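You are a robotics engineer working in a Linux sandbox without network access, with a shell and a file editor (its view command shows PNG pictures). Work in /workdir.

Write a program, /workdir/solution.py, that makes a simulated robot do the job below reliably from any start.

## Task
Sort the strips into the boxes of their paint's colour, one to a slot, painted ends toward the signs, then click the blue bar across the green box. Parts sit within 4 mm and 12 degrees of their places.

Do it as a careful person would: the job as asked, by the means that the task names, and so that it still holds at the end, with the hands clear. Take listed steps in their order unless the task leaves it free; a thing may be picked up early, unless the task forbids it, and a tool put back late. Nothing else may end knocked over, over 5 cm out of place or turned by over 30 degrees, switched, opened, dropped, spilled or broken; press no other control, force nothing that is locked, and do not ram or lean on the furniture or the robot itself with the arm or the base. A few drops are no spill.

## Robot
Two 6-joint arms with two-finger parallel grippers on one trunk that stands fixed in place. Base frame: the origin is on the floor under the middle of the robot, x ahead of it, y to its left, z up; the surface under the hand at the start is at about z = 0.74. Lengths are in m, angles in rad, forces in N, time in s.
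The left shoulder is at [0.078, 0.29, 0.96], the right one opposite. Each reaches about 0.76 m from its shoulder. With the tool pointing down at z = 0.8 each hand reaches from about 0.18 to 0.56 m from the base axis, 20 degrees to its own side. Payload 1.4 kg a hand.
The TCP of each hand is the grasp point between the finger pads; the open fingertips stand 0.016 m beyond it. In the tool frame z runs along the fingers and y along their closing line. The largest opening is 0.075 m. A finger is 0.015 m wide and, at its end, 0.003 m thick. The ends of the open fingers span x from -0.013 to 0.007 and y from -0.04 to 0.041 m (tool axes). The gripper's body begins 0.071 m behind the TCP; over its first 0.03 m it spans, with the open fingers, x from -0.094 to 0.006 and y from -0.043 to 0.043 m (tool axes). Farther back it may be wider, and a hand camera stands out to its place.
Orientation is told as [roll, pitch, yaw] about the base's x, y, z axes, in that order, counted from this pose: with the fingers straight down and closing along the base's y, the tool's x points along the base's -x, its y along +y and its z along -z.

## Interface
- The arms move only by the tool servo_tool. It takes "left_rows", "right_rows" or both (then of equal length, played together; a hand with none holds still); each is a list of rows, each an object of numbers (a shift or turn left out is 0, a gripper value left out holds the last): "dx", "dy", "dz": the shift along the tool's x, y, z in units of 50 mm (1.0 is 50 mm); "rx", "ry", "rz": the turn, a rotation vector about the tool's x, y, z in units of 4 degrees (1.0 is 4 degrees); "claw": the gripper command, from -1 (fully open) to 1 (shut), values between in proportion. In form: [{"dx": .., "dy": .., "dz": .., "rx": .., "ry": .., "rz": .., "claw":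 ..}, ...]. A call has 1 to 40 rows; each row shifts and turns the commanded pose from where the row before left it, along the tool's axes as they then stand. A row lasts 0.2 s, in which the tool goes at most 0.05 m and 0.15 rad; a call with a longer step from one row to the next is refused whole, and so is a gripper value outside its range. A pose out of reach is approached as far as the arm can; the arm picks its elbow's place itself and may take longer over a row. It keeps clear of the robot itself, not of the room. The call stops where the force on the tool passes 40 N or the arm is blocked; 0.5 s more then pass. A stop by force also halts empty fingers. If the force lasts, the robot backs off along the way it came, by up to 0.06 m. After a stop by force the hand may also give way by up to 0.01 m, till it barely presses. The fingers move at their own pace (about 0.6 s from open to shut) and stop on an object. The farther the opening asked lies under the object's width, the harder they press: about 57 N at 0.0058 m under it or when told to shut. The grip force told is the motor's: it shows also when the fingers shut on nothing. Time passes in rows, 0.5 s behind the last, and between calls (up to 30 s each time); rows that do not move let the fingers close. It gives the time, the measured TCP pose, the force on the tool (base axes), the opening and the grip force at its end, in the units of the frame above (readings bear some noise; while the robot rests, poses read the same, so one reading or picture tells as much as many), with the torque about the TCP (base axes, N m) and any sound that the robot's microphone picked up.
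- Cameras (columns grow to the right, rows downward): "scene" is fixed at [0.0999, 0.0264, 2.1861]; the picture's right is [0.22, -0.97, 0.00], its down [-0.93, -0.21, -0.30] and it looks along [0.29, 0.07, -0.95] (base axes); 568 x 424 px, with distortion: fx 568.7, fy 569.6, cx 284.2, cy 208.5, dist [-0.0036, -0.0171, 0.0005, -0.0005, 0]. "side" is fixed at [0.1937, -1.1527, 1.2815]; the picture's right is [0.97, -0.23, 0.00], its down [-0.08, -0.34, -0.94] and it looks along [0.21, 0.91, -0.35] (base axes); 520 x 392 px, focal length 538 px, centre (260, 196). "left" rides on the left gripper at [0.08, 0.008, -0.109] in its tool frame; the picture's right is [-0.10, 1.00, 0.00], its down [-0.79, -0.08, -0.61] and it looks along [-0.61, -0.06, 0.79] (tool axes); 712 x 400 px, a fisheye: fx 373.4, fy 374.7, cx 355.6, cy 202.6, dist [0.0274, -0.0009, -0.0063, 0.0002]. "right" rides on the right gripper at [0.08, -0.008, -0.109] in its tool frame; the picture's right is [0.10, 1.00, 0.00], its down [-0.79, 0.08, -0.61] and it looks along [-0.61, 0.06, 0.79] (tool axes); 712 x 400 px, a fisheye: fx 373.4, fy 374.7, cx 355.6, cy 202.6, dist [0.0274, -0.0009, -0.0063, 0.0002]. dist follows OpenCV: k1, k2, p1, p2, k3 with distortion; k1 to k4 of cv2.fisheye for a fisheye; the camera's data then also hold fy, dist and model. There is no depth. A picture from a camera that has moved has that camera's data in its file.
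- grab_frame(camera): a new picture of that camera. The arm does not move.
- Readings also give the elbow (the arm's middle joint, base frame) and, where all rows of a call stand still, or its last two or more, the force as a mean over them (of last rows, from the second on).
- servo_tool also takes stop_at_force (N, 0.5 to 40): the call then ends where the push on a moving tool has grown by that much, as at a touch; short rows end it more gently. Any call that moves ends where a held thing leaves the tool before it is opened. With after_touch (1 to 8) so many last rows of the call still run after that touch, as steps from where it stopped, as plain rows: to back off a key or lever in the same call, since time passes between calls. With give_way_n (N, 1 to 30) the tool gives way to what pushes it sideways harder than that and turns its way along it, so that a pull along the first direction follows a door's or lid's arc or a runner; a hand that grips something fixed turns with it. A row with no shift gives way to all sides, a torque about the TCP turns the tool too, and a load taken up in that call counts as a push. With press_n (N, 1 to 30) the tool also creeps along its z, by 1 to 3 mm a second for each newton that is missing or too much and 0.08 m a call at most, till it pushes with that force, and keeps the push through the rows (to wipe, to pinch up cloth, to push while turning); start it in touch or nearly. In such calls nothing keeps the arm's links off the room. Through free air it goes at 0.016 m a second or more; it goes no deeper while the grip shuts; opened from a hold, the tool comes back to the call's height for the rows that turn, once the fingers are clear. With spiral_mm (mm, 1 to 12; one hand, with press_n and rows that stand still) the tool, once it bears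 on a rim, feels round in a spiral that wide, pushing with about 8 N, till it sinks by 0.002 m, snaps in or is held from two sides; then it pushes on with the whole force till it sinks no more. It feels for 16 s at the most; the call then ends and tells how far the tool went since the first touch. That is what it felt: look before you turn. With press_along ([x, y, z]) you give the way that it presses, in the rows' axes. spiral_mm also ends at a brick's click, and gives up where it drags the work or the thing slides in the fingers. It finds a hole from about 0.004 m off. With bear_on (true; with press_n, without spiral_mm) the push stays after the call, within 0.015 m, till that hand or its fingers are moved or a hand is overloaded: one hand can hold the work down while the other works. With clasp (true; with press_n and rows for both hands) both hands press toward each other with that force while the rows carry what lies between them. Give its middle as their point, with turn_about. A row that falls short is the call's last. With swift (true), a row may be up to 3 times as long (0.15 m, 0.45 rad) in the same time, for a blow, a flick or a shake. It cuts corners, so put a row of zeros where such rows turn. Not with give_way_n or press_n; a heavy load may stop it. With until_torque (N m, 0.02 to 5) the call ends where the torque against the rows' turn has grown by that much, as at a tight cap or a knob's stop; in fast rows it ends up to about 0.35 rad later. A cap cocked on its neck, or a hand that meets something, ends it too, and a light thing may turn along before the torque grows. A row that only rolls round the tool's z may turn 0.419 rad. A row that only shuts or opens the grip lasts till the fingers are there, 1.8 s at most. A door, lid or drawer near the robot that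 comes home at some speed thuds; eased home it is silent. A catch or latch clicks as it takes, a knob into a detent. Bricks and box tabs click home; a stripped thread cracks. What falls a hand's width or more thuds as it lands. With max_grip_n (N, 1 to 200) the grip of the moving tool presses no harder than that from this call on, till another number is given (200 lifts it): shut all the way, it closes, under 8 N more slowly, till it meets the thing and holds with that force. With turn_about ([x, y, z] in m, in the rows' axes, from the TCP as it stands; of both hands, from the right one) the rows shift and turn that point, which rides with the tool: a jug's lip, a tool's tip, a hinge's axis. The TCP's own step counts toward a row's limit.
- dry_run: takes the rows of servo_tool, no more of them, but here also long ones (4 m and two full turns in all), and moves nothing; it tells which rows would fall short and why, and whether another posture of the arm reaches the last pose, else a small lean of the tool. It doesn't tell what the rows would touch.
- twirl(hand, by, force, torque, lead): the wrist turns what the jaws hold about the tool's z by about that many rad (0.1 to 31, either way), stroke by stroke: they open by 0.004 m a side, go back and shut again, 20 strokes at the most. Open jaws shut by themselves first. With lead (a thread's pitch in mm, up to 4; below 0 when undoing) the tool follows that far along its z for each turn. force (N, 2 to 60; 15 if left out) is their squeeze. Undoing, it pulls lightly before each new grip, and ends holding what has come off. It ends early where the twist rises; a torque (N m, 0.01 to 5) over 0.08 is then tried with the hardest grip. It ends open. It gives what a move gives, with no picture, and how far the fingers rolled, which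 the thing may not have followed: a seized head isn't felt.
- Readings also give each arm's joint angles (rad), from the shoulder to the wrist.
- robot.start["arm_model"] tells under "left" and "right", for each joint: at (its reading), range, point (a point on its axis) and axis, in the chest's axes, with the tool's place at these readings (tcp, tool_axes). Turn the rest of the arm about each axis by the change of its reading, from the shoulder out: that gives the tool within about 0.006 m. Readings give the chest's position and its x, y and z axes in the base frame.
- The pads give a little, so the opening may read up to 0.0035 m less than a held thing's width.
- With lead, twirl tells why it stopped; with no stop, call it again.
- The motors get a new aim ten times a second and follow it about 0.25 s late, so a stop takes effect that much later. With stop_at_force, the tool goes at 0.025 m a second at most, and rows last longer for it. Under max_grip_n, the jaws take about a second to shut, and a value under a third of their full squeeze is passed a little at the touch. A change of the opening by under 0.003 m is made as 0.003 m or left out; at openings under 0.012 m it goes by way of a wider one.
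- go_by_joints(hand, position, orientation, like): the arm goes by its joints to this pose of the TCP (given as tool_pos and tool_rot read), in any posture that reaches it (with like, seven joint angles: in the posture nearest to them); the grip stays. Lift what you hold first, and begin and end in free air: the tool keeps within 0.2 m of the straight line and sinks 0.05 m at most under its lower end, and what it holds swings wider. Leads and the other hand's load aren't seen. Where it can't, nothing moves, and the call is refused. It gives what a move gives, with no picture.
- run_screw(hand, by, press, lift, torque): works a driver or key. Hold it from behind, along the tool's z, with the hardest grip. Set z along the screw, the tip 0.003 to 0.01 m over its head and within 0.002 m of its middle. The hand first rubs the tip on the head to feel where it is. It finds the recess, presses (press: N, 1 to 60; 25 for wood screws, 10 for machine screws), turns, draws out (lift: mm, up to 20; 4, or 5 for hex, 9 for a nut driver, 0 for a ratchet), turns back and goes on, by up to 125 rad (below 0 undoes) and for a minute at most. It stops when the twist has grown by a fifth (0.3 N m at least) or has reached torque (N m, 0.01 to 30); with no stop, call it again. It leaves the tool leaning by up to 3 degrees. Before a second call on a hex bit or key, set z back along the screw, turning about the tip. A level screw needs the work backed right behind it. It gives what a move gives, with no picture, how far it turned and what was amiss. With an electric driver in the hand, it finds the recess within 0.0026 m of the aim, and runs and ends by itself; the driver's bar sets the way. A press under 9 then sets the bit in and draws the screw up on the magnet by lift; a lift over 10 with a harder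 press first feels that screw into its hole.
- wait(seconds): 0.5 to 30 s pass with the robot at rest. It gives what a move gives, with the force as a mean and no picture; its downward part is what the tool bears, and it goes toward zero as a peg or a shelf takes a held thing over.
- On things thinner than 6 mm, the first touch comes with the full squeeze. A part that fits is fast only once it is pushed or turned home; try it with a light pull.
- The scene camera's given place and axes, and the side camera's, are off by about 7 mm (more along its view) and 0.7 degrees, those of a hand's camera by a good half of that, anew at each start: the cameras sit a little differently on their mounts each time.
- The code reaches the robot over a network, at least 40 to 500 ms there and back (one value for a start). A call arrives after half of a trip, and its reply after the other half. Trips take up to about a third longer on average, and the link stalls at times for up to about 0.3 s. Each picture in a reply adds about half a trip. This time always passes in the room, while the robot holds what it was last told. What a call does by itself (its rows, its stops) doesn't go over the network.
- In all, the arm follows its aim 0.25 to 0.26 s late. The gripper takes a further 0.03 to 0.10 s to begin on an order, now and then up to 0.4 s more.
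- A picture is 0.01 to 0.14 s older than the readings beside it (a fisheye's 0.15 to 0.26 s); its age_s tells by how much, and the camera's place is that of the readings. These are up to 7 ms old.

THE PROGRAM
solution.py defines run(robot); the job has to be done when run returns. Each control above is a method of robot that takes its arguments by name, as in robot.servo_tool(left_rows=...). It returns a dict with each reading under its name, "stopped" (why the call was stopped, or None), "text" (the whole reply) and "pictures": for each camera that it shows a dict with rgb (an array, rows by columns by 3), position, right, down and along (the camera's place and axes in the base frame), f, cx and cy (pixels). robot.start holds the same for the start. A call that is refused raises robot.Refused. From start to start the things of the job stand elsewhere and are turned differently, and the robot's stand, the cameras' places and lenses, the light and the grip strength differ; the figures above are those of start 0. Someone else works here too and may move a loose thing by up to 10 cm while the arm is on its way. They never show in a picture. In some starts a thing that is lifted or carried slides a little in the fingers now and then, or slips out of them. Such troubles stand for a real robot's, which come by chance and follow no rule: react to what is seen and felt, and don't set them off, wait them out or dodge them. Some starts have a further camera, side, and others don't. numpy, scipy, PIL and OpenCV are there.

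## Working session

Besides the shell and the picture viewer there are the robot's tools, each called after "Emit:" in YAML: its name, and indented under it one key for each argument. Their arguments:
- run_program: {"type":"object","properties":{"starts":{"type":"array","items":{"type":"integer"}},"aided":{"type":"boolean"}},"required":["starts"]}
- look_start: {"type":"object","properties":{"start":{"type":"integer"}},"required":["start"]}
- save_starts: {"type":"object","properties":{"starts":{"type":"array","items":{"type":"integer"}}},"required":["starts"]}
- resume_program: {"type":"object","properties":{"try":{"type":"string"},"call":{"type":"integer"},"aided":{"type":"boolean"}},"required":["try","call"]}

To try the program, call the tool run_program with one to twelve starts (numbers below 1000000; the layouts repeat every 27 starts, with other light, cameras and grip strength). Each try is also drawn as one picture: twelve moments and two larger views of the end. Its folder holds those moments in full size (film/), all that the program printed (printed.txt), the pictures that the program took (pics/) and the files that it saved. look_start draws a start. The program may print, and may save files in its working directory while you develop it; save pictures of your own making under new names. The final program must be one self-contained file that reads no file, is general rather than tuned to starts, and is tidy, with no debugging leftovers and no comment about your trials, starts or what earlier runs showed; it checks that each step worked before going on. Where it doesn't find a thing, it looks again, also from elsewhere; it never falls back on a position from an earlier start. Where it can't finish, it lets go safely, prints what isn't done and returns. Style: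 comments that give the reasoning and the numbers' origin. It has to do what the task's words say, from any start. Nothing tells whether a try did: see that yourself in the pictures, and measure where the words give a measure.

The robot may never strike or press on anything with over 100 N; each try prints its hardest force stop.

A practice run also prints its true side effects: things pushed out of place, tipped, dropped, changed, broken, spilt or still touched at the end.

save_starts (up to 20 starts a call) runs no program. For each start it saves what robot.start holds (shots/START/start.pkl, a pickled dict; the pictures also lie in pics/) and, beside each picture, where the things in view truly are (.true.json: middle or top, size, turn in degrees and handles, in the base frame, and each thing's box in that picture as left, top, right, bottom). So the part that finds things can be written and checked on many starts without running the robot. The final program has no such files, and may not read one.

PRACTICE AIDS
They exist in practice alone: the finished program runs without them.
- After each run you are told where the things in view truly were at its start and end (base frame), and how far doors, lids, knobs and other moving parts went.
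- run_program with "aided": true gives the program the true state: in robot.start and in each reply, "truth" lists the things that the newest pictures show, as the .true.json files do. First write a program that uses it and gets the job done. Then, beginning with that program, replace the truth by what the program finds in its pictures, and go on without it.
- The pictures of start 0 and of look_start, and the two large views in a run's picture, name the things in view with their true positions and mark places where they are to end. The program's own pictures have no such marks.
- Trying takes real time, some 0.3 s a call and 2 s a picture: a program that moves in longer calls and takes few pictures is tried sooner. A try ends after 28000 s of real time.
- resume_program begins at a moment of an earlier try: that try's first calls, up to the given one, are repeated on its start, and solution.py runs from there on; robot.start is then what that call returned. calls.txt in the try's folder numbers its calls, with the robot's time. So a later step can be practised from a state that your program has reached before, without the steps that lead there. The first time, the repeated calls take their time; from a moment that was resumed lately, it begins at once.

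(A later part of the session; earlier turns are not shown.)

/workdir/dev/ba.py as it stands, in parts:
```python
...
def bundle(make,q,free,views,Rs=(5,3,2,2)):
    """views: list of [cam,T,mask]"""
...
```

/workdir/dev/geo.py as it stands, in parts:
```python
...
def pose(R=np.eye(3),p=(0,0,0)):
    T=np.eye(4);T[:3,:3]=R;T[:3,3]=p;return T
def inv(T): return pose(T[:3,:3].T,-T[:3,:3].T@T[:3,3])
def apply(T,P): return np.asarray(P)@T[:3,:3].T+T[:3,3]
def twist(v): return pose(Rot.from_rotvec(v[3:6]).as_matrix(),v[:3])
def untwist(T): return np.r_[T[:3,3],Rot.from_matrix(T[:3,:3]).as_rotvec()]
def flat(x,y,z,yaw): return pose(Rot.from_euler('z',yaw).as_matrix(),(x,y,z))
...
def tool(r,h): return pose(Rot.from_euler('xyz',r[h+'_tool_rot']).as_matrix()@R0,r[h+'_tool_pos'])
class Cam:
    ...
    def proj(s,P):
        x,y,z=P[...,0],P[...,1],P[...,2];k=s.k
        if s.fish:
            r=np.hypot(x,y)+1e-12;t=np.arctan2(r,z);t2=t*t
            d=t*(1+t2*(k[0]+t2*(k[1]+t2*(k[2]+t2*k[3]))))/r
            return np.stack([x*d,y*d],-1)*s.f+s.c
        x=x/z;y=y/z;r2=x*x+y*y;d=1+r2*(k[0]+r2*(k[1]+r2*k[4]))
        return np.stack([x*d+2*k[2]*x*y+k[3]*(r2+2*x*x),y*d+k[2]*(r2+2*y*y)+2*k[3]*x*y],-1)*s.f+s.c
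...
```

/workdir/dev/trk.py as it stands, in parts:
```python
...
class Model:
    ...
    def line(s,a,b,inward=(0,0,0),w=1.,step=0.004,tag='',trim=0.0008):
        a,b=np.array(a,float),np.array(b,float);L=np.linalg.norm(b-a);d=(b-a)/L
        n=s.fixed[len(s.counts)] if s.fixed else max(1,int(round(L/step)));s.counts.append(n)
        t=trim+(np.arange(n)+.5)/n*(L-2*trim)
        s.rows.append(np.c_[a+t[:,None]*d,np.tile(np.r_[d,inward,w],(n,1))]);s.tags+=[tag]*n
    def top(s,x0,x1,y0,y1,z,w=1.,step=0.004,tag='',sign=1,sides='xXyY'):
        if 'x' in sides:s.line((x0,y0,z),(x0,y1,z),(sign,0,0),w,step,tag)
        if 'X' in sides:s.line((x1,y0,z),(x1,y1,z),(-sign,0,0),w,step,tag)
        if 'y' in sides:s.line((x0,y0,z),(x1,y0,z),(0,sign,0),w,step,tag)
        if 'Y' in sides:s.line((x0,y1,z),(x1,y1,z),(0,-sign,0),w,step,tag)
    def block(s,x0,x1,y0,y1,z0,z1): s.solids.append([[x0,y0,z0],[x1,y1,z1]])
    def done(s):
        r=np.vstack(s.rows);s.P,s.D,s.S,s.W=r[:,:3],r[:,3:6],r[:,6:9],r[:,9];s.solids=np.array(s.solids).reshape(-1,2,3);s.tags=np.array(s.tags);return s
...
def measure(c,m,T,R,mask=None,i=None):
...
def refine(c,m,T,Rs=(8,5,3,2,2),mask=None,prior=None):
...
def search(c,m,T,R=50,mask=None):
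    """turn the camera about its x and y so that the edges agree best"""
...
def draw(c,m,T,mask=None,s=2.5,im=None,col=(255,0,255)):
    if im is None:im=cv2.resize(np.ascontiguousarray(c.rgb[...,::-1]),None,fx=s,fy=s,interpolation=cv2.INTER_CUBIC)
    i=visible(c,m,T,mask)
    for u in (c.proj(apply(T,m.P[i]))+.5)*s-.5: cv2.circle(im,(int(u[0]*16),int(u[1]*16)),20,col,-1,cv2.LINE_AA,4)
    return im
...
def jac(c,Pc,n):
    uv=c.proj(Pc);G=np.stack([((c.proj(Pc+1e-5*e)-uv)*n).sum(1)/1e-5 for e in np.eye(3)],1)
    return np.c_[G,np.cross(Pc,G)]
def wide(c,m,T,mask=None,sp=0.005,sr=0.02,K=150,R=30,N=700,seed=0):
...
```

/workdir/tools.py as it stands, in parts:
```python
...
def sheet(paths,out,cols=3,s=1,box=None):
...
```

View /workdir/v/a.png

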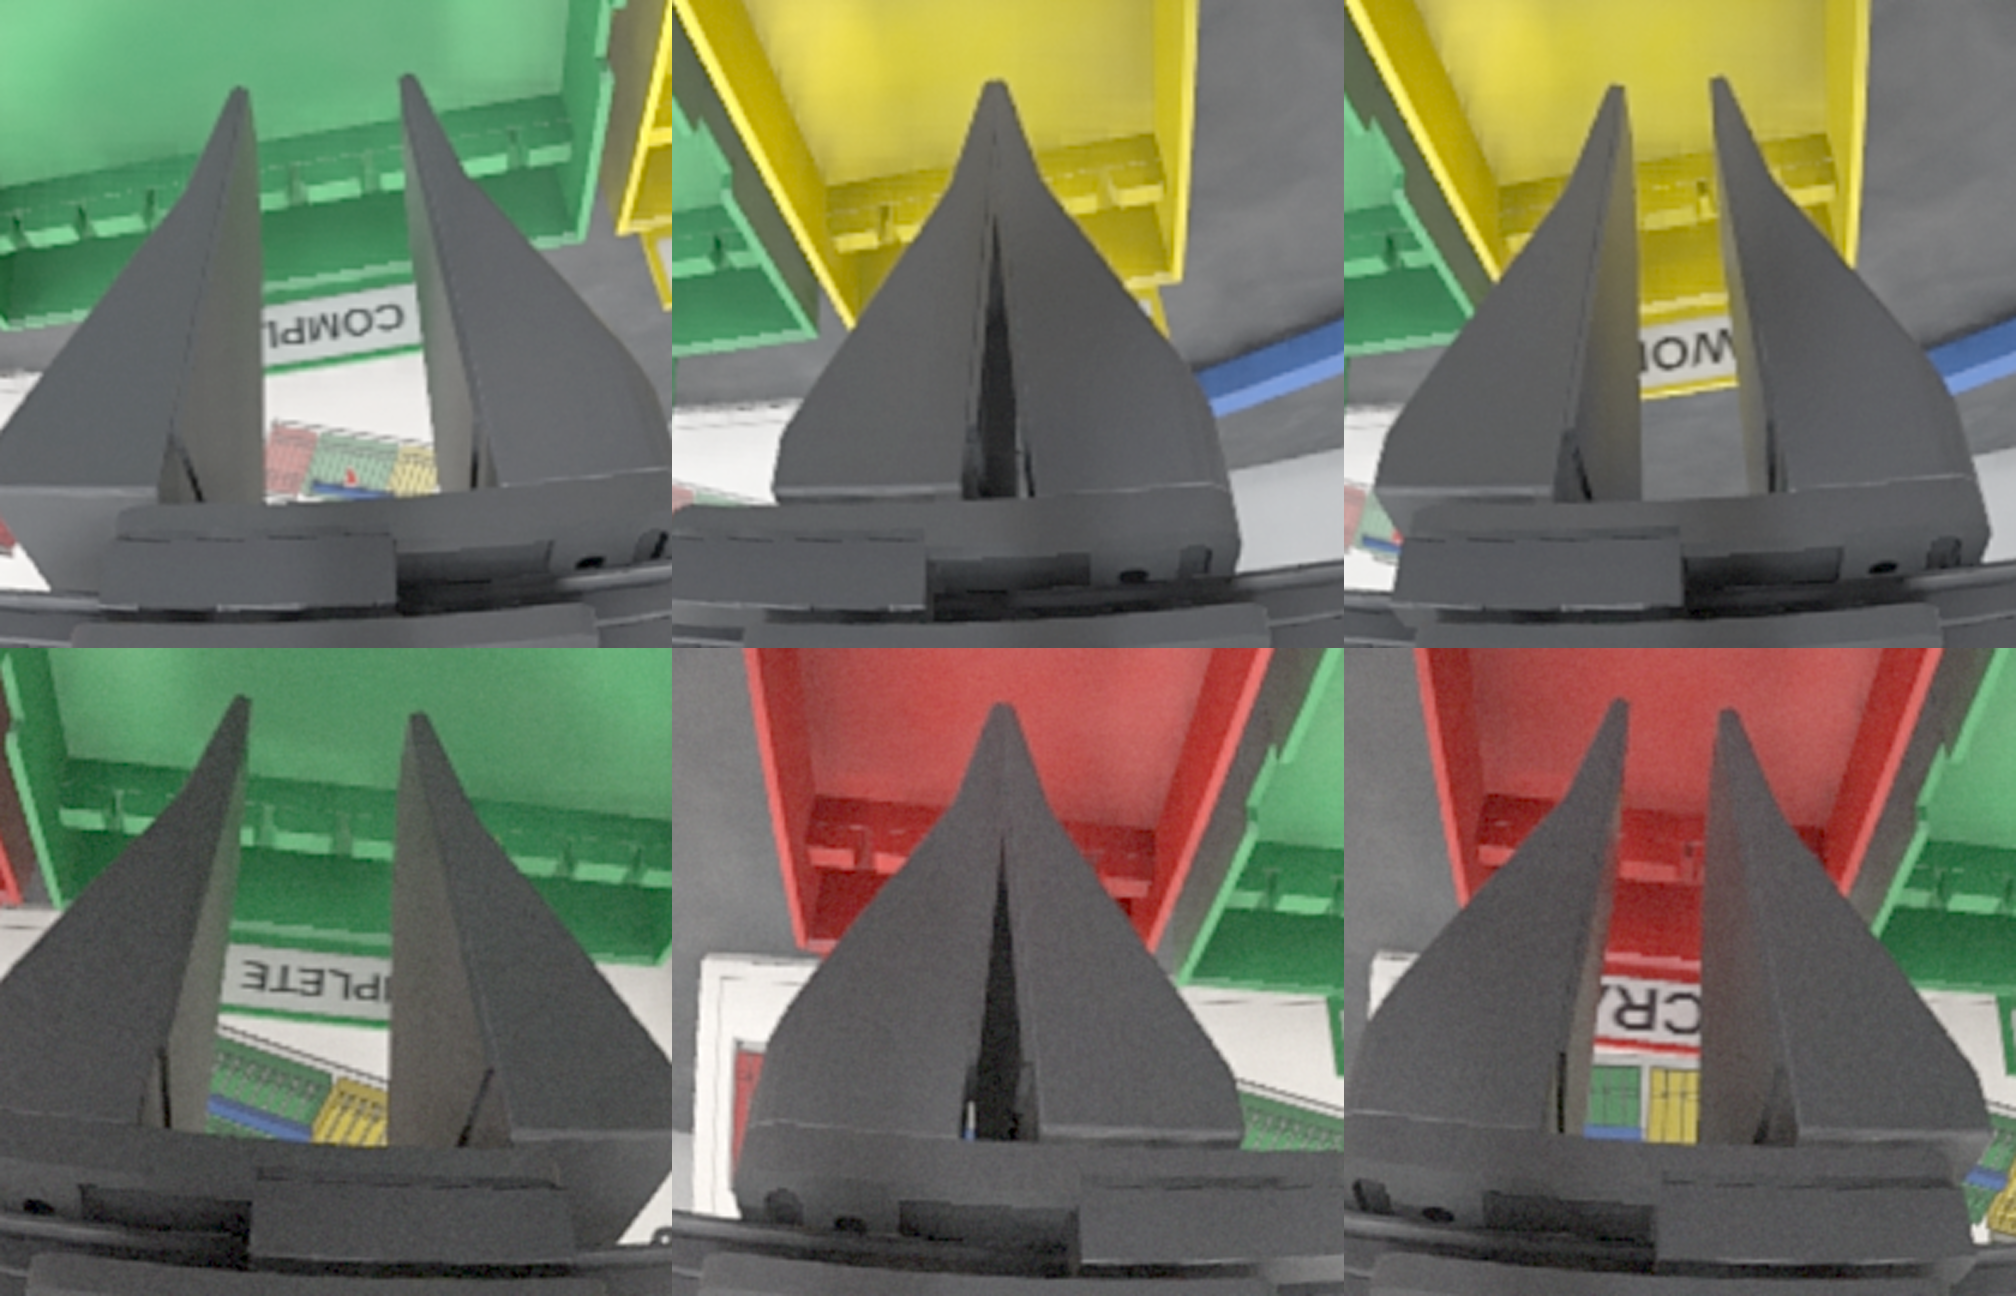

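```bash
cd /workdir/dev; cat > fing.py <<'E'
from ba import *
import sys;sys.path.insert(0,'..');from tools import sheet
NOM={}
for h,s in(('left',1),('right',-1)):
    Ms=[]
    for k in range(27):
        st=pickle.load(open(f'../shots/{k}/start.pkl','rb'));Ms.append(inv(tool(st,h))@Cam(st['pictures'][h]).T)
    NOM[h]=pose(Rot.from_matrix([m[:3,:3] for m in Ms]).mean().as_matrix(),np.mean([m[:3,3] for m in Ms],0))
    print(h,NOM[h],np.std([m[:3,3] for m in Ms],0),Rot.from_matrix(NOM[h][:3,:3]).as_rotvec())
V0=np.array([[2,0,16],[2,2,16], [-8.5,0,15],[-42,0,-30], [4,0,10],[10,1.2,-57], [3,2.3,14],[5,6.5,-9],[9,23,-52],[10,25,-63]])/1000.
def fingers(V,w,counts=None):
    m=Model(counts)
    for s in(1,-1):
        P=(V+[0,w/2,0])*[1,s,1]
        m.line(P[0],P[1],step=.0005,trim=.0004,w=3,tag='tip')
        if w>.02:m.line(P[2],P[3],step=.002,tag='back');m.line(P[4],P[5],w=.3,step=.002,tag='front')
        m.line(P[6],P[7],step=.001,tag='o1');m.line(P[7],P[8],step=.001,tag='o2');m.line(P[8],P[9],step=.001,w=.5,tag='o3')
    return m.done()
if __name__=='__main__':
  cams=[]
  for k in(1,2,6,11,17):
    L=pickle.load(open(f'../runs/005_start{k}/log.pkl','rb'))
    for h in('left','right'):
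        vs=[(Cam(e['pic']),e['r'][h+'_opening']) for e in L if e.get('cam')==h and e['tag']=='finger']
        T=inv(NOM[h]);m=fingers(V0,.075)
        T=wide(vs[0][0],m,T,sp=.004,sr=.007)
        cams.append([h,vs,T])
  V=V0.copy()
  for R in(6,4,3,2,2,2):
    obs=[[measure(c,fingers(V,w,fingers(V0,w).counts),T,R) for c,w in vs] for h,vs,T in cams]
    for it in range(3):
        nf=V.size;N=nf+6*len(cams);H=np.zeros((N,N));g=np.zeros(N);rr=[]
        for v,(h,vs,T) in enumerate(cams):
            sl=slice(nf+6*v,nf+6*v+6);ra=[]
            for (c,wd),(i,qq,n,w,off) in zip(vs,obs[v]):
                cn=fingers(V0,wd).counts;m=fingers(V,wd,cn)
                dP=np.array([(fingers(V+1e-5*e.reshape(V.shape),wd,cn).P-m.P)/1e-5 for e in np.eye(nf)])
                Pc=apply(T,m.P[i]);r=((c.proj(Pc)-qq)*n).sum(1);Jc=jac(c,Pc,n)
                J=np.zeros((len(i),N));J[:,sl]=Jc;J[:,:nf]=np.einsum('knj,nj->nk',dP[:,i],Jc[:,:3]@T[:3,:3])
                ww=w/(1+(r/(0.25*R))**2);H+=(J*ww[:,None]).T@J;g+=(J*ww[:,None]).T@r;ra+=list(abs(r[w>.2]))
            rr.append(np.median(ra))
            Pi=np.array([1/.003**2]*3+[1/.005**2]*3)*2;H[sl,sl]+=np.diag(Pi);g[sl]+=Pi*untwist(T@NOM[h])
        Pv=np.full(V.shape,1/.001**2);Pv[0,1]=1e10;Pv=Pv.ravel();H[:nf,:nf]+=np.diag(Pv);g[:nf]+=Pv*(V-V0).ravel()
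        d=-np.linalg.solve(H,g);V+=d[:nf].reshape(V.shape)
        for v in range(len(cams)):cams[v][2]=twist(d[nf+6*v:nf+6*v+6])@cams[v][2]
    print(R,np.round(rr,2))
  print(np.round(V*1000,2).tolist())
  for h,vs,T in cams:print(h,untwist(T@NOM[h])*1000)
  pickle.dump((V,[(h,T) for h,vs,T in cams],NOM),open('fing.pkl','wb'))
  sheet([draw(vs[k][0],fingers(V,vs[k][1]),T,s=2.5)[330:900,300:1500] for h,vs,T in(cams[0],cams[5],cams[8]) for k in(0,5)],'../v/a.png',2,.8)
E
time python fing.py
```

```text
left [[-0.0974 -0.787  -0.6093  0.0803]
 [ 0.9952 -0.0771 -0.0596  0.0077]
 [-0.     -0.6122  0.7907 -0.1089]
 [ 0.      0.      0.      1.    ]] [0.0005 0.0006 0.0001] [-0.4965 -0.5475  1.6016]
right [[ 0.0978 -0.7868 -0.6093  0.0801]
 [ 0.9952  0.0774  0.0598 -0.0081]
 [ 0.0001 -0.6123  0.7906 -0.1095]
 [ 0.      0.      0.      1.    ]] [0.0006 0.0006 0.0001] [-0.5337 -0.484   1.415 ]
6 [0.82 0.83 0.76 0.83 0.77 0.68 0.76 0.78 0.75 0.89]
4 [0.63 0.62 0.65 0.69 0.59 0.58 0.67 0.63 0.63 0.71]
3 [0.45 0.43 0.48 0.49 0.42 0.43 0.47 0.47 0.44 0.49]
2 [0.2  0.2  0.22 0.19 0.18 0.25 0.2  0.24 0.17 0.17]
2 [0.18 0.2  0.18 0.19 0.2  0.23 0.2  0.23 0.16 0.16]
2 [0.19 0.2  0.18 0.18 0.19 0.22 0.2  0.23 0.15 0.15]
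[[5.9, 0.0, 14.87], [5.86, 2.34, 15.87], [-7.32, -0.41, 13.96], [-43.87, 1.63, -28.3], [5.59, -0.34, 10.0], [6.47, 3.4, -56.92], [5.8, 3.05, 14.15], [5.96, 7.53, -11.49], [6.19, 23.48, -50.35], [8.15, 24.23, -63.27]]
left [-1.2999 -2.2576  3.0564 -1.4037 -4.7124 -0.376 ]
right [-4.4689 -1.8788 -6.6889  7.336   3.3187 -1.7734]
left [  1.5075   1.2967   4.2696  -0.0233 -12.0239   4.6689]
right [-0.336   0.1326 -5.9794  2.8539 -5.2655 -2.1901]
left [ 0.0039 -2.2763 -5.5991  5.6396  2.0163  4.4985]
right [-0.885  -1.6685 -3.214  -1.357   4.6552  6.209 ]
left [ 2.4943 -0.5397 -1.6006  0.7159  3.0767  2.3951]
right [-0.0018 -0.8125 -1.3699  2.4466 -2.2401 -0.891 ]
left [-0.584  -2.6091  5.394  -5.2893 -1.0071  1.9933]
right [-2.3976 -1.0645 -5.889   3.165  -2.0043 -3.2572]
real	0m16.024s
user	0m29.208s
sys	0m0.616s
```

View /workdir/v/a.png

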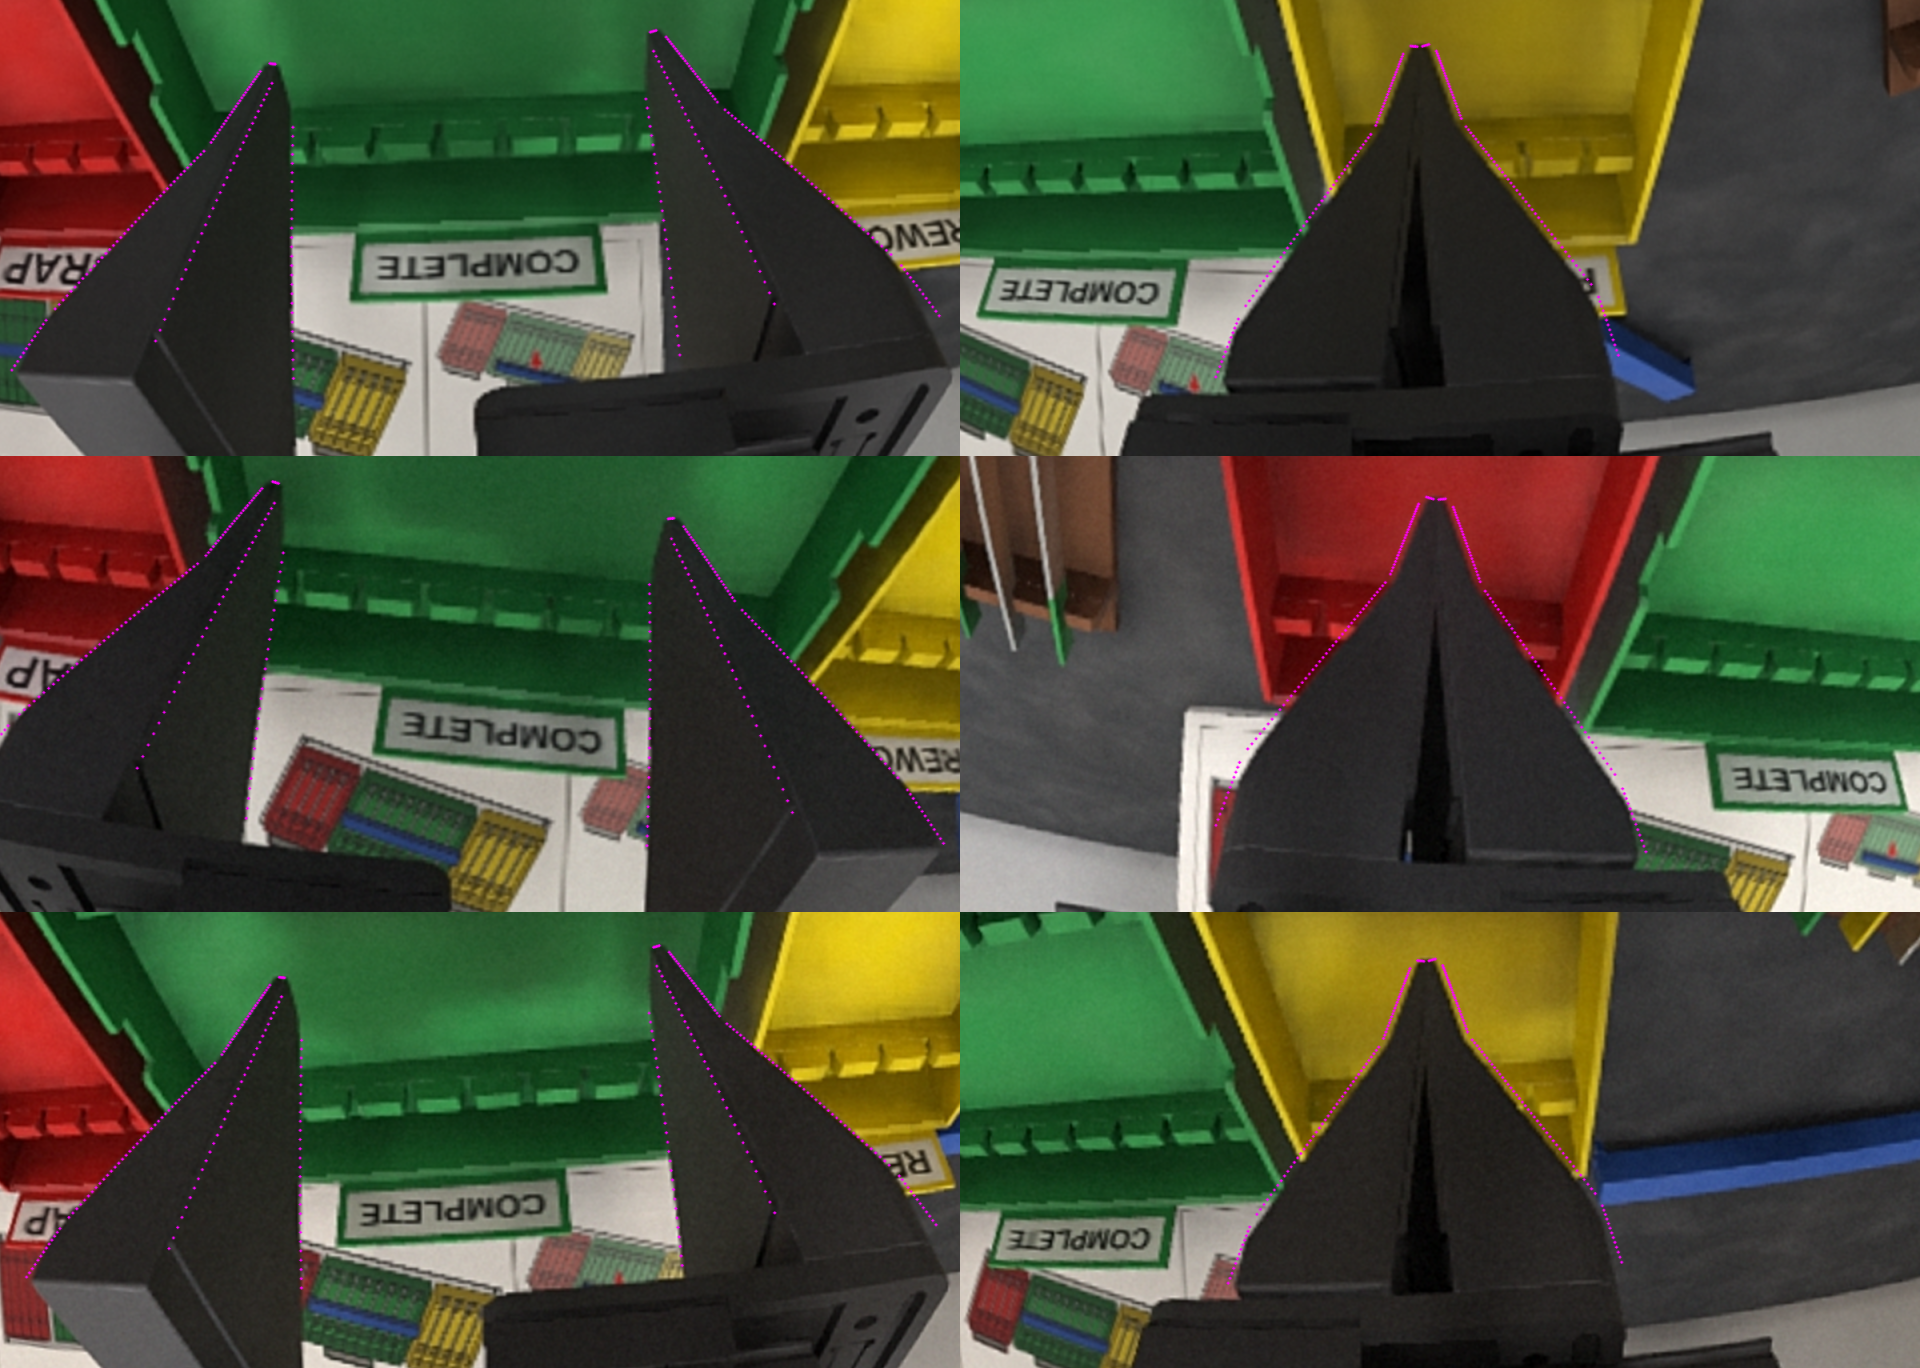

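```bash
cd /workdir/dev; sed -i "s/and e\['tag'\]=='finger'\]/and e['tag']=='finger' and e['r'][h+'_opening']>.005]/; s/for k in(0,5)\]/for k in(0,4)]/; s/for R in(6,4,3,2,2,2)/for R in(6,4,3,2,2,2,2)/" fing.py; python fing.py | tail -14; cat > fing2.py <<'E'
from fing import *
V,cams,NOM=pickle.load(open('fing.pkl','rb'))
def calib(c,h,w):
    m=fingers(V,w);T=wide(c,m,inv(NOM[h]),sp=.004,sr=.007);Pi=np.array([1/.004**2]*3+[1/.005**2]*3)*.3
    for R in(5,3,2,2):
        i,q,n,ww,off=measure(c,m,T,R)
        for it in range(3):
            Pc=apply(T,m.P[i]);r=((c.proj(Pc)-q)*n).sum(1);J=jac(c,Pc,n);w2=ww/(1+(r/(.25*R))**2)
            T=twist(-np.linalg.solve((J*w2[:,None]).T@J+np.diag(Pi),(J*w2[:,None]).T@r+Pi*untwist(T@NOM[h])))@T
    return T,(ww*(abs(r)<1)).sum()/m.W[i].sum()
j=0
for k in(1,2,6,11,17):
    L=pickle.load(open(f'../runs/005_start{k}/log.pkl','rb'))
    for h in('left','right'):
        T0=cams[j][1];j+=1
        for e in L:
            if e.get('cam')==h and e['r'][h+'_opening']>.07 and e['tag'] in('box','finger'):
                T,s=calib(Cam(e['pic']),h,e['r'][h+'_opening']);print(k,h,e['tag'],(untwist(pose(p=(0,0,-.012))@inv(T0)@T@pose(p=(0,0,.012)))*1000).round(1),round(s,2))
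E
python fing2.py | tail -40
```

```text
2 [0.15 0.16 0.15 0.16 0.17 0.19 0.16 0.21 0.14 0.14]
2 [0.15 0.17 0.15 0.15 0.18 0.2  0.17 0.21 0.14 0.14]
2 [0.16 0.17 0.15 0.16 0.18 0.2  0.16 0.22 0.14 0.14]
[[4.64, 0.0, 17.48], [5.05, 2.09, 17.59], [-7.07, -0.4, 13.74], [-43.57, 1.64, -28.56], [6.01, -0.34, 10.0], [6.84, 3.41, -56.91], [6.2, 3.03, 14.15], [6.42, 7.51, -11.67], [6.57, 24.98, -54.02], [6.76, 24.81, -63.09]]
left [-1.2812 -1.977   3.4095 -1.2011 -4.5436 -0.5426]
right [-4.4598 -1.6165 -6.3856  7.2956  3.0044 -1.548 ]
left [  1.5656   1.4849   4.5837  -0.8399 -12.1526   4.6986]
right [-0.3502  0.3931 -5.6215  2.8964 -5.5145 -2.304 ]
left [ 0.0443 -1.9749 -5.2705  6.0163  2.0059  4.3865]
right [-0.8699 -1.4212 -2.963  -1.6599  4.2391  6.3341]
left [ 2.5194 -0.2748 -1.2474  0.8544  3.2334  2.4363]
right [ 0.0352 -0.577  -1.1252  2.0634 -2.8502 -0.8378]
left [-0.561  -2.3527  5.7303 -5.3196 -0.8938  1.7433]
right [-2.4251 -0.7852 -5.5502  3.3837 -2.1173 -3.2445]
1 left box [-0.1 -0.  -0.1 -0.5 -1.3 -1.1] 0.92
1 left finger [ 0.  -0.1 -0.3  0.2 -0.5 -1.2] 0.91
1 left box [-0.1 -0.1 -0.  -0.2 -2.1 -1.4] 0.93
1 left box [-0.1 -0.1 -0.2 -1.5 -1.8 -2.9] 0.91
1 right box [ 0.   0.  -0.3  0.6 -0.9  0.7] 0.9
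1 right finger [ 0.   0.  -0.2  0.7 -1.   0.9] 0.9
1 right box [-0.   0.3  0.3  4.5  0.6 10.8] 0.83
1 right box [-0.   0.  -0.   0.9 -0.1  1.6] 0.9
2 left box [-0.  -0.  -0.1 -0.2 -0.6 -1.2] 0.91
2 left finger [-0.  -0.  -0.1 -0.4 -0.5 -0.5] 0.91
2 left box [-0.1 -0.  -0.  -1.  -1.6 -1.7] 0.91
2 left box [-0.  -0.1 -0.2 -0.7 -0.6 -2. ] 0.94
2 right box [-0.   0.  -0.1 -0.1 -1.  -0.3] 0.91
2 right finger [ 0.  -0.  -0.1  0.6  0.  -0. ] 0.87
2 right box [-0.1  0.1  0.1  0.1 -1.4  0.9] 0.9
2 right box [-0.1  0.   0.  -0.6 -1.3 -0.6] 0.92
6 left box [ 0.1  0.  -0.3 -0.5 -1.3 -0.5] 0.91
6 left finger [ 0.1  0.  -0.3 -0.6 -0.6 -0.7] 0.89
6 left box [ 0.1  0.  -0.2 -0.2 -1.4  0.3] 0.92
6 left box [ 0.  -0.  -0.1  0.1 -1.1 -0.9] 0.88
6 right box [ 0.1  0.1 -0.3  0.2 -1.8  1.3] 0.9
6 right finger [ 0.1  0.  -0.4 -0.3 -2.1  0. ] 0.91
6 right box [ 0.   0.  -0.2 -0.1 -2.4  0.6] 0.94
6 right box [0.1 0.2 0.2 2.  0.3 7. ] 0.91
11 left box [-0.  -0.  -0.2 -0.9 -1.6 -1.4] 0.91
11 left finger [ 0.  -0.1 -0.3 -0.4 -0.4 -1.6] 0.9
11 left box [-0.1 -0.  -0.1  0.2 -2.2 -0.3] 0.91
11 left box [-0.1 -0.1 -0.  -0.1 -1.1 -1.1] 0.92
11 right box [-0.1  0.  -0.1 -0.2 -2.   0.9] 0.91
11 right finger [-0.  -0.  -0.2  0.2 -1.  -0.1] 0.87
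11 right box [-0.1  0.1 -0.1  0.6 -2.7  1.4] 0.92
11 right box [-0.   0.  -0.   0.9 -0.2  1.8] 0.93
17 left box [-0.  -0.  -0.  -0.9 -1.2 -1.5] 0.9
17 left finger [-0.  -0.  -0.1 -0.2 -1.  -0.6] 0.93
17 left box [ 0.  -0.  -0.2 -0.7 -0.9 -0.5] 0.9
17 left box [-0.1 -0.1 -0.  -0.4 -1.  -1.1] 0.94
17 right box [-0.   0.  -0.2  0.  -1.2  0.1] 0.92
17 right finger [ 0.  -0.  -0.2  0.4 -0.  -0.3] 0.92
17 right box [-0.  -0.1  0.1  0.4  0.4 -2.2] 0.92
17 right box [-0.1  0.1  0.1  0.1 -0.6  1.6] 0.89
```

```bash
cd /workdir; cat > /tmp/a.py <<'E'
import pickle,sys
sys.path.insert(0,'/workdir');from tools import *
L=pickle.load(open('runs/005_start2/log.pkl','rb'))
def g(e): return (255*(e['pic']['rgb'][...,::-1]/255.)**0.7).astype(np.uint8)
sheet([g(L[13])[0:260,150:520],g(L[16])[0:270,100:520],g(L[15])[0:270,220:640],g(L[31])[0:270,190:610]],'v/a.png',2,2.4)
for t in L[13]['truth']:print(t)
E
python /tmp/a.py
```

```text
{'name': 'yellow-tipped strip', 'centre': [0.395, 0.449, 0.766], 'size': [0.002, 0.172, 0.012], 'yaw': -70.0, 'tilt': 0, 'foot_top_z': [0.76, 0.772]}
{'name': 'green-tipped strip', 'centre': [0.402, 0.428, 0.766], 'size': [0.002, 0.172, 0.012], 'yaw': -70.0, 'tilt': 0, 'foot_top_z': [0.76, 0.772]}
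{'name': 'green-tipped strip', 'centre': [0.409, 0.407, 0.766], 'size': [0.002, 0.172, 0.012], 'yaw': 110.0, 'tilt': 0, 'foot_top_z': [0.76, 0.772]}
{'name': 'yellow-tipped strip', 'centre': [0.417, 0.387, 0.766], 'size': [0.002, 0.172, 0.012], 'yaw': -70.0, 'tilt': 0, 'foot_top_z': [0.76, 0.772]}
{'name': 'green-tipped strip', 'centre': [0.424, 0.366, 0.766], 'size': [0.002, 0.172, 0.012], 'yaw': -70.0, 'tilt': 0, 'foot_top_z': [0.76, 0.772]}
{'name': 'yellow-tipped strip', 'centre': [0.431, 0.345, 0.766], 'size': [0.002, 0.172, 0.012], 'yaw': 110.0, 'tilt': 0, 'foot_top_z': [0.76, 0.772]}
{'name': 'yellow-tipped strip', 'centre': [0.439, 0.324, 0.766], 'size': [0.002, 0.172, 0.012], 'yaw': -70.0, 'tilt': 0, 'foot_top_z': [0.76, 0.772]}
{'name': 'green-tipped strip', 'centre': [0.446, 0.304, 0.766], 'size': [0.002, 0.172, 0.012], 'yaw': -70.0, 'tilt': 0, 'foot_top_z': [0.76, 0.772]}
{'name': 'green-tipped strip', 'centre': [0.488, -0.242, 0.766], 'size': [0.002, 0.172, 0.012], 'yaw': -82.0, 'tilt': 0, 'foot_top_z': [0.76, 0.772]}
{'name': 'red-tipped strip', 'centre': [0.491, -0.264, 0.766], 'size': [0.002, 0.172, 0.012], 'yaw': 98.0, 'tilt': 0, 'foot_top_z': [0.76, 0.772]}
{'name': 'green-tipped strip', 'centre': [0.494, -0.285, 0.766], 'size': [0.002, 0.172, 0.012], 'yaw': -82.0, 'tilt': 0, 'foot_top_z': [0.76, 0.772]}
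{'name': 'green-tipped strip', 'centre': [0.497, -0.307, 0.766], 'size': [0.002, 0.172, 0.012], 'yaw': -82.0, 'tilt': 0, 'foot_top_z': [0.76, 0.772]}
{'name': 'red-tipped strip', 'centre': [0.5, -0.329, 0.766], 'size': [0.002, 0.172, 0.012], 'yaw': -82.0, 'tilt': 0, 'foot_top_z': [0.76, 0.772]}
{'name': 'red-tipped strip', 'centre': [0.503, -0.351, 0.766], 'size': [0.002, 0.172, 0.012], 'yaw': -82.0, 'tilt': 0, 'foot_top_z': [0.76, 0.772]}
{'name': 'green-tipped strip', 'centre': [0.506, -0.372, 0.766], 'size': [0.002, 0.172, 0.012], 'yaw': 98.0, 'tilt': 0, 'foot_top_z': [0.76, 0.772]}
{'name': 'red-tipped strip', 'centre': [0.509, -0.394, 0.766], 'size': [0.002, 0.172, 0.012], 'yaw': -82.0, 'tilt': 0, 'foot_top_z': [0.76, 0.772]}
```

View /workdir/v/a.png

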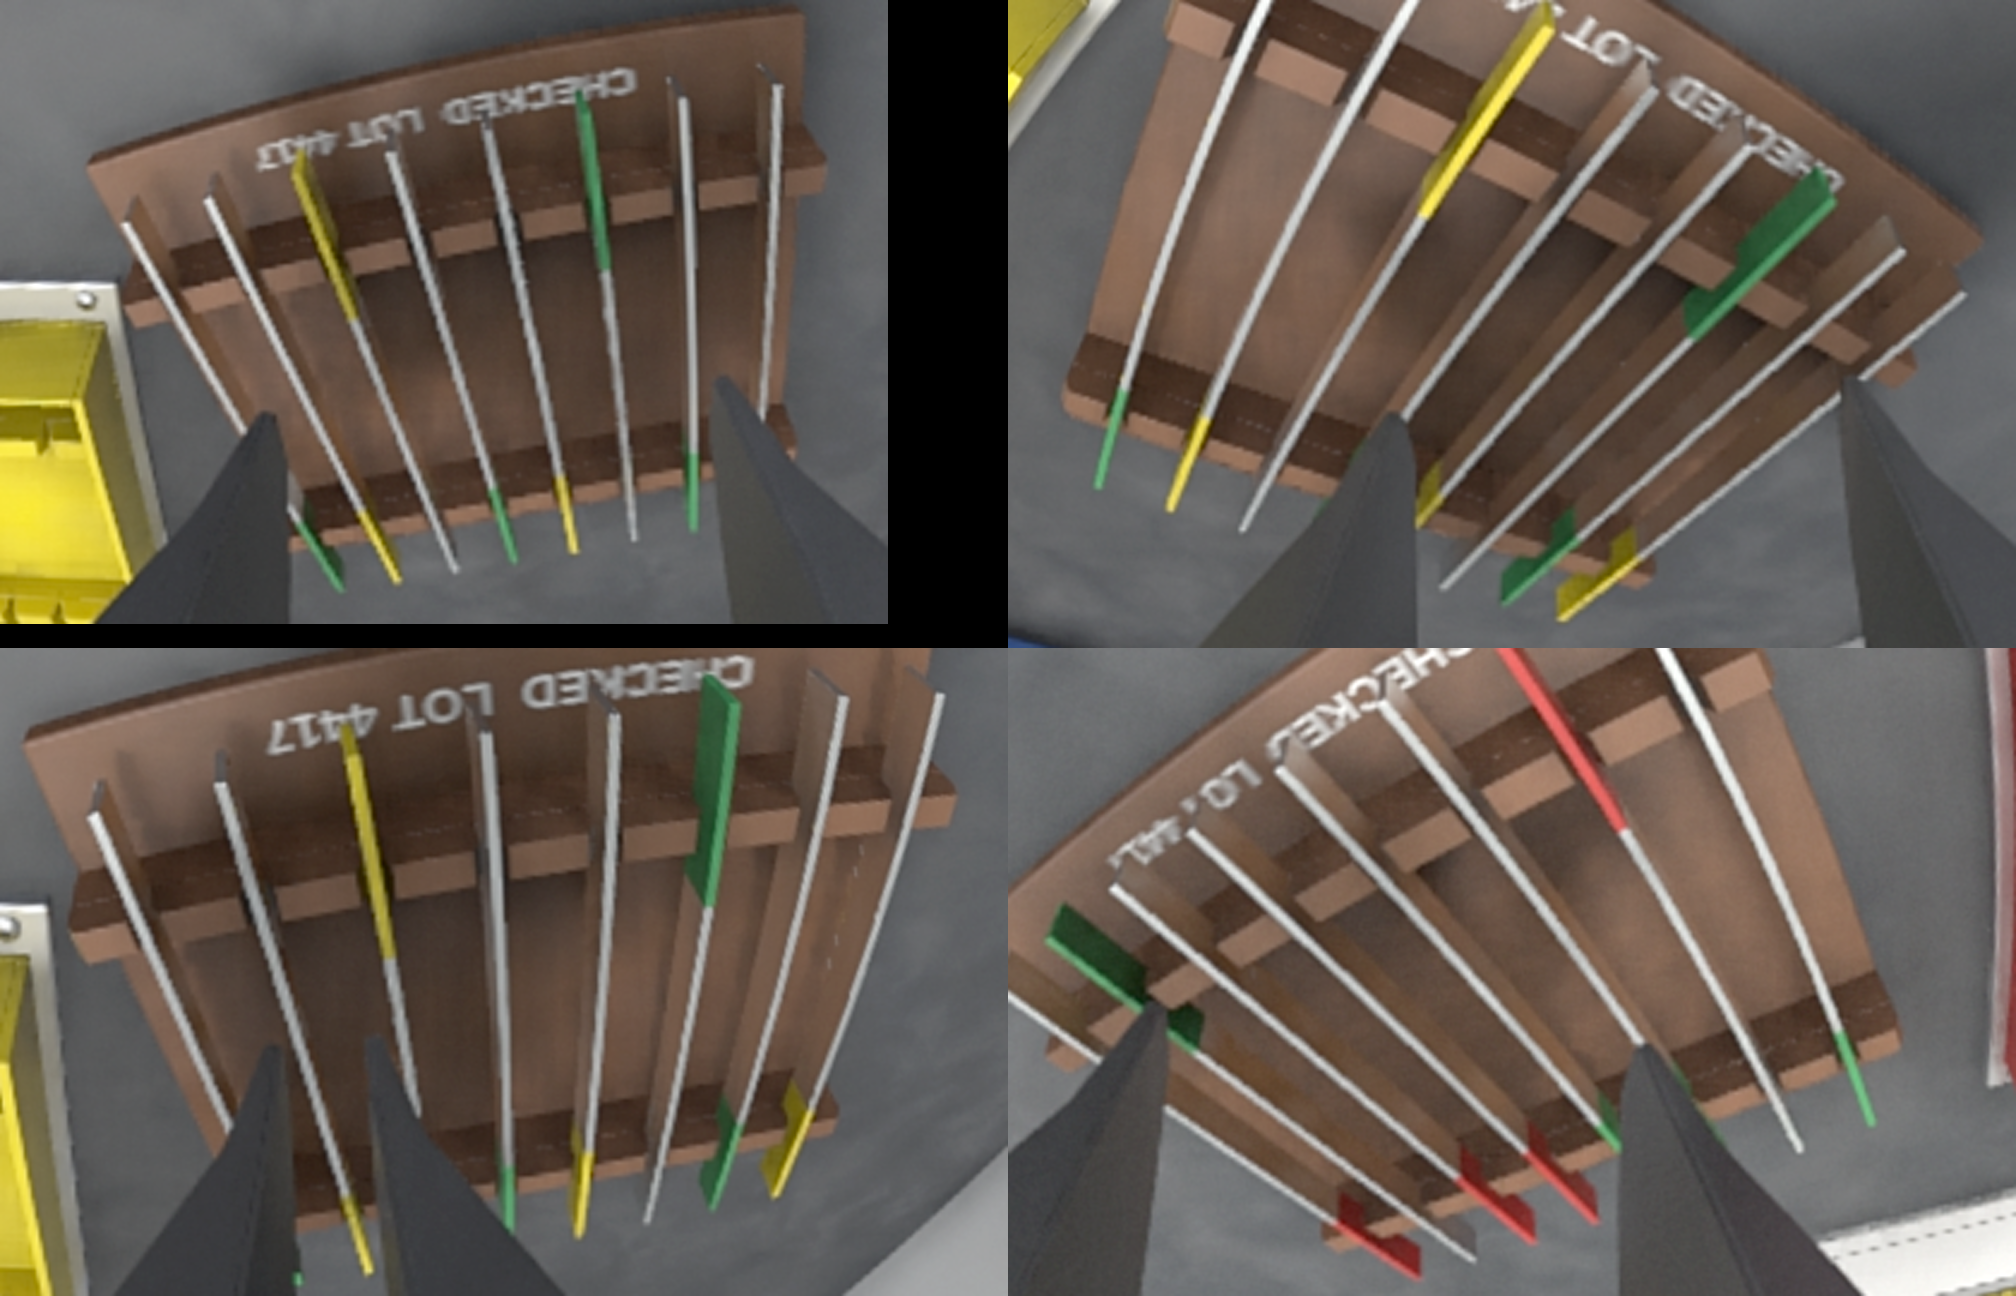

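```bash
cd /workdir/dev; cat > rack.py <<'E'
from fing import *
V,FC,NOM=pickle.load(open('fing.pkl','rb'))
KEYS=[(k,h) for k in(1,2,6,11,17) for h in('left','right')]
MOUNT={kh:inv(T) for kh,(h,T) in zip(KEYS,FC)}
def fmask(c,M,w):
    m=np.zeros(c.rgb.shape[:2],np.uint8);ex=np.array([[.007,.025,-.09],[.007,0,-.09],[-.05,0,-.06],[-.002,0,.0178]])
    for s in(1,-1):
        uv=c.proj(apply(inv(M),(np.r_[V,ex]+[0,w/2,0])*[1,s,1]))
        for idx in([0,1,2,3,4,5,6,7,13],[3,5,7,8,9,10,11,12]):cv2.fillConvexPoly(m,cv2.convexHull(uv[idx].round().astype(np.int32)),1)
    m[int(c.proj(apply(inv(M),[.007,0,-.06]))[1]):]=1
    return cv2.dilate(m,np.ones((7,7)))>0
RACK=dict(x0=-.105,x1=.06,hw=.088,bz=.004,cx=.056,ct=.004,cl=.094,tz=.027,m=.003,sl=.086,st=.001,p=.022,sx=0.,sy=0.)
def rack(q,counts=None):
    m=Model(counts);q=type('q',(),q);ys=(3.5-np.arange(8))*q.p
    m.top(q.x0,q.x1,-q.hw,q.hw,q.bz,sides='xyY',sign=0,tag='base');m.block(q.x0,q.x1,-q.hw,q.hw,0,q.bz)
    for x in(-q.cx,q.cx):
        m.block(x-q.ct,x+q.ct,-q.cl,q.cl,0,q.tz-.004)
        m.line((x-q.ct,-q.hw,q.bz),(x-q.ct,q.hw,q.bz),(-1,0,0),.5,tag='foot')
        for y0,y1 in zip(np.r_[ys+q.m,-q.cl],np.r_[q.cl,ys-q.m]):
            m.top(x-q.ct,x+q.ct,y0,y1,q.tz,sides='xX',tag='tooth');m.top(x-q.ct,x+q.ct,y0,y1,q.tz,sides='yY',step=.003,tag='mouth')
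    for y in ys+q.sy:
        m.top(q.sx-q.sl,q.sx+q.sl,y-q.st,y+q.st,.032,sides='yY',tag='strip');m.top(q.sx-q.sl,q.sx+q.sl,y-q.st,y+q.st,.032,sides='xX',w=3,tag='end');m.block(-q.sl,q.sl,y-q.st,y+q.st,.02,.032)
    return m.done()
if __name__=='__main__':
    views=[];m=rack(RACK)
    for k,h in KEYS:
        L=pickle.load(open(f'../runs/005_start{k}/log.pkl','rb'))
        for e in L:
            if e.get('cam')==h and e['tag']=='rack':
                tr=[t for t in L[1]['truth'] if (t['centre'][1]>.1)==(h=='left')];C=np.mean([t['centre'] for t in tr],0);yaw=np.radians(tr[0]['yaw']+90)
                c=Cam(e['pic']);M=MOUNT[k,h];mask=fmask(c,M,e['r'][h+'_opening'])
                T=inv(tool(e['r'],h)@M)@flat(C[0],C[1],.74,yaw);best=None
                for T1 in search(c,m,T,50,mask)[:3]:
                    r=refine(c,m,wide(c,m,T1,mask),mask=mask)
                    if best is None or r[1]>best[1]:best=r
                print(k,h,len(tr),round(best[1],2),best[2],end=' | ')
                if best[1]>.35:views.append([c,best[0],mask])
    q=bundle(rack,RACK,['x0','hw','bz','cx','ct','cl','tz','m','sl','st','sx','sy'],views,(8,5,5,3,2,2))
    pickle.dump((q,views),open('rackviews.pkl','wb'));m=rack(q)
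    sheet([draw(c,m,T,mask,s=2.5)[:700,300:1500] for c,T,mask in views[4:8]],'../v/a.png',2,.83)
E
time python rack.py | cut -c1-700
```

```text
left [[-0.0974 -0.787  -0.6093  0.0803]
 [ 0.9952 -0.0771 -0.0596  0.0077]
 [-0.     -0.6122  0.7907 -0.1089]
 [ 0.      0.      0.      1.    ]] [0.0005 0.0006 0.0001] [-0.4965 -0.5475  1.6016]
right [[ 0.0978 -0.7868 -0.6093  0.0801]
 [ 0.9952  0.0774  0.0598 -0.0081]
 [ 0.0001 -0.6123  0.7906 -0.1095]
 [ 0.      0.      0.      1.    ]] [0.0006 0.0006 0.0001] [-0.5337 -0.484   1.415 ]
1 left 8 0.82 948 | 1 left 8 0.82 760 | 1 left 8 0.82 944 | 1 left 8 0.79 896 | 1 right 8 0.76 907 | 1 right 8 0.8 703 | 1 right 8 0.8 957 | 1 right 8 0.86 985 | 2 left 8 0.84 982 | 2 left 8 0.77 855 | 2 left 8 0.82 906 | 2 left 8 0.79 951 | 2 right 8 0.85 961 | 2 right 8 0.82 947 | 2 right 8 0.79 855 | 2 right 8 0.8 924 | 6 left 8 0.86 894 | 6 left 8 0.8 820 | 6 left 8 0.81 863 | 6 left 8 0.79 879 | 6 right 8 0.88 924 | 6 right 8 0.83 856 | 6 right 8 0.79 857 | 6 right 8 0.83 891 | 11 left 8 0.85 923 | 11 left 8 0.8 843 | 11 left 8 0.83 903 | 11 left 8 0.81 918 | 11 right 8 0.86 908 | 11 right 8 0.82 894 | 11 right 8 0.81 808 | 11 right 8 0.82 895 | 17 left 8 0.85 915 | 17 left 8 0.8 826 | 
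 0.19]
5 {'x0': np.float64(-103.67), 'hw': np.float64(85.63), 'bz': np.float64(8.84), 'cx': np.float64(55.83), 'ct': np.float64(4.05), 'cl': np.float64(91.2), 'tz': np.float64(29.2), 'm': np.float64(3.38), 'sl': np.float64(86.11), 'st': np.float64(1.1), 'sx': np.float64(0.36), 'sy': np.float64(0.03)} [0.19 0.15 0.16 0.21 0.36 0.23 0.31 0.14 0.17 0.15 0.15 0.18 0.17 0.17 0.2  0.19 0.16 0.19 0.17 0.16 0.16 0.18 0.2  0.18 0.17 0.2  0.16 0.19 0.19 0.2  0.21 0.18 0.16 0.2  0.17 0.17 0.15 0.18 0.19
 0.17]
5 {'x0': np.float64(-103.21), 'hw': np.float64(85.81), 'bz': np.float64(8.88), 'cx': np.float64(55.84), 'ct': np.float64(4.06), 'cl': np.float64(91.17), 'tz': np.float64(29.19), 'm': np.float64(3.39), 'sl': np.float64(86.12), 'st': np.float64(1.1), 'sx': np.float64(0.36), 'sy': np.float64(0.02)} [0.18 0.16 0.16 0.2  0.36 0.23 0.33 0.13 0.16 0.16 0.15 0.18 0.16 0.18 0.2  0.19 0.16 0.18 0.17 0.17 0.15 0.18 0.19 0.18 0.16 0.2  0.16 0.19 0.18 0.21 0.21 0.19 0.16 0.2  0.17 0.17 0.15 0.17 0.18
 0.18]
3 {'x0': np.float64(-102.87), 'hw': np.float64(86.12), 'bz': np.float64(8.85), 'cx': np.float64(55.77), 'ct': np.float64(4.03), 'cl': np.float64(91.06), 'tz': np.float64(29.29), 'm': np.float64(3.43), 'sl': np.float64(86.08), 'st': np.float64(1.1), 'sx': np.float64(0.45), 'sy': np.float64(0.02)} [0.18 0.15 0.16 0.2  0.35 0.22 0.32 0.12 0.16 0.16 0.14 0.17 0.16 0.16 0.18 0.18 0.15 0.17 0.16 0.16 0.14 0.16 0.18 0.18 0.15 0.18 0.16 0.18 0.18 0.2  0.21 0.17 0.15 0.19 0.16 0.16 0.15 0.15 0.17
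 0.17]
2 {'x0': np.float64(-102.71), 'hw': np.float64(86.3), 'bz': np.float64(8.87), 'cx': np.float64(55.73), 'ct': np.float64(4.02), 'cl': np.float64(90.97), 'tz': np.float64(29.36), 'm': np.float64(3.46), 'sl': np.float64(86.06), 'st': np.float64(1.1), 'sx': np.float64(0.52), 'sy': np.float64(0.02)} [0.17 0.16 0.15 0.2  0.34 0.21 0.31 0.12 0.16 0.16 0.15 0.17 0.16 0.16 0.18 0.18 0.15 0.15 0.15 0.15 0.14 0.15 0.18 0.17 0.14 0.18 0.15 0.18 0.17 0.18 0.21 0.17 0.15 0.17 0.16 0.16 0.15 0.15 0.17
 0.17]
2 {'x0': np.float64(-102.61), 'hw': np.float64(86.38), 'bz': np.float64(8.88), 'cx': np.float64(55.72), 'ct': np.float64(4.02), 'cl': np.float64(90.95), 'tz': np.float64(29.38), 'm': np.float64(3.46), 'sl': np.float64(86.05), 'st': np.float64(1.1), 'sx': np.float64(0.53), 'sy': np.float64(0.02)} [0.17 0.16 0.15 0.2  0.33 0.22 0.3  0.12 0.16 0.16 0.15 0.17 0.16 0.15 0.18 0.18 0.15 0.15 0.15 0.15 0.14 0.15 0.17 0.17 0.15 0.17 0.15 0.18 0.18 0.18 0.21 0.17 0.15 0.17 0.16 0.16 0.15 0.16 0.16
 0.18]
real	0m17.625s
user	0m27.383s
sys	0m0.776s
```

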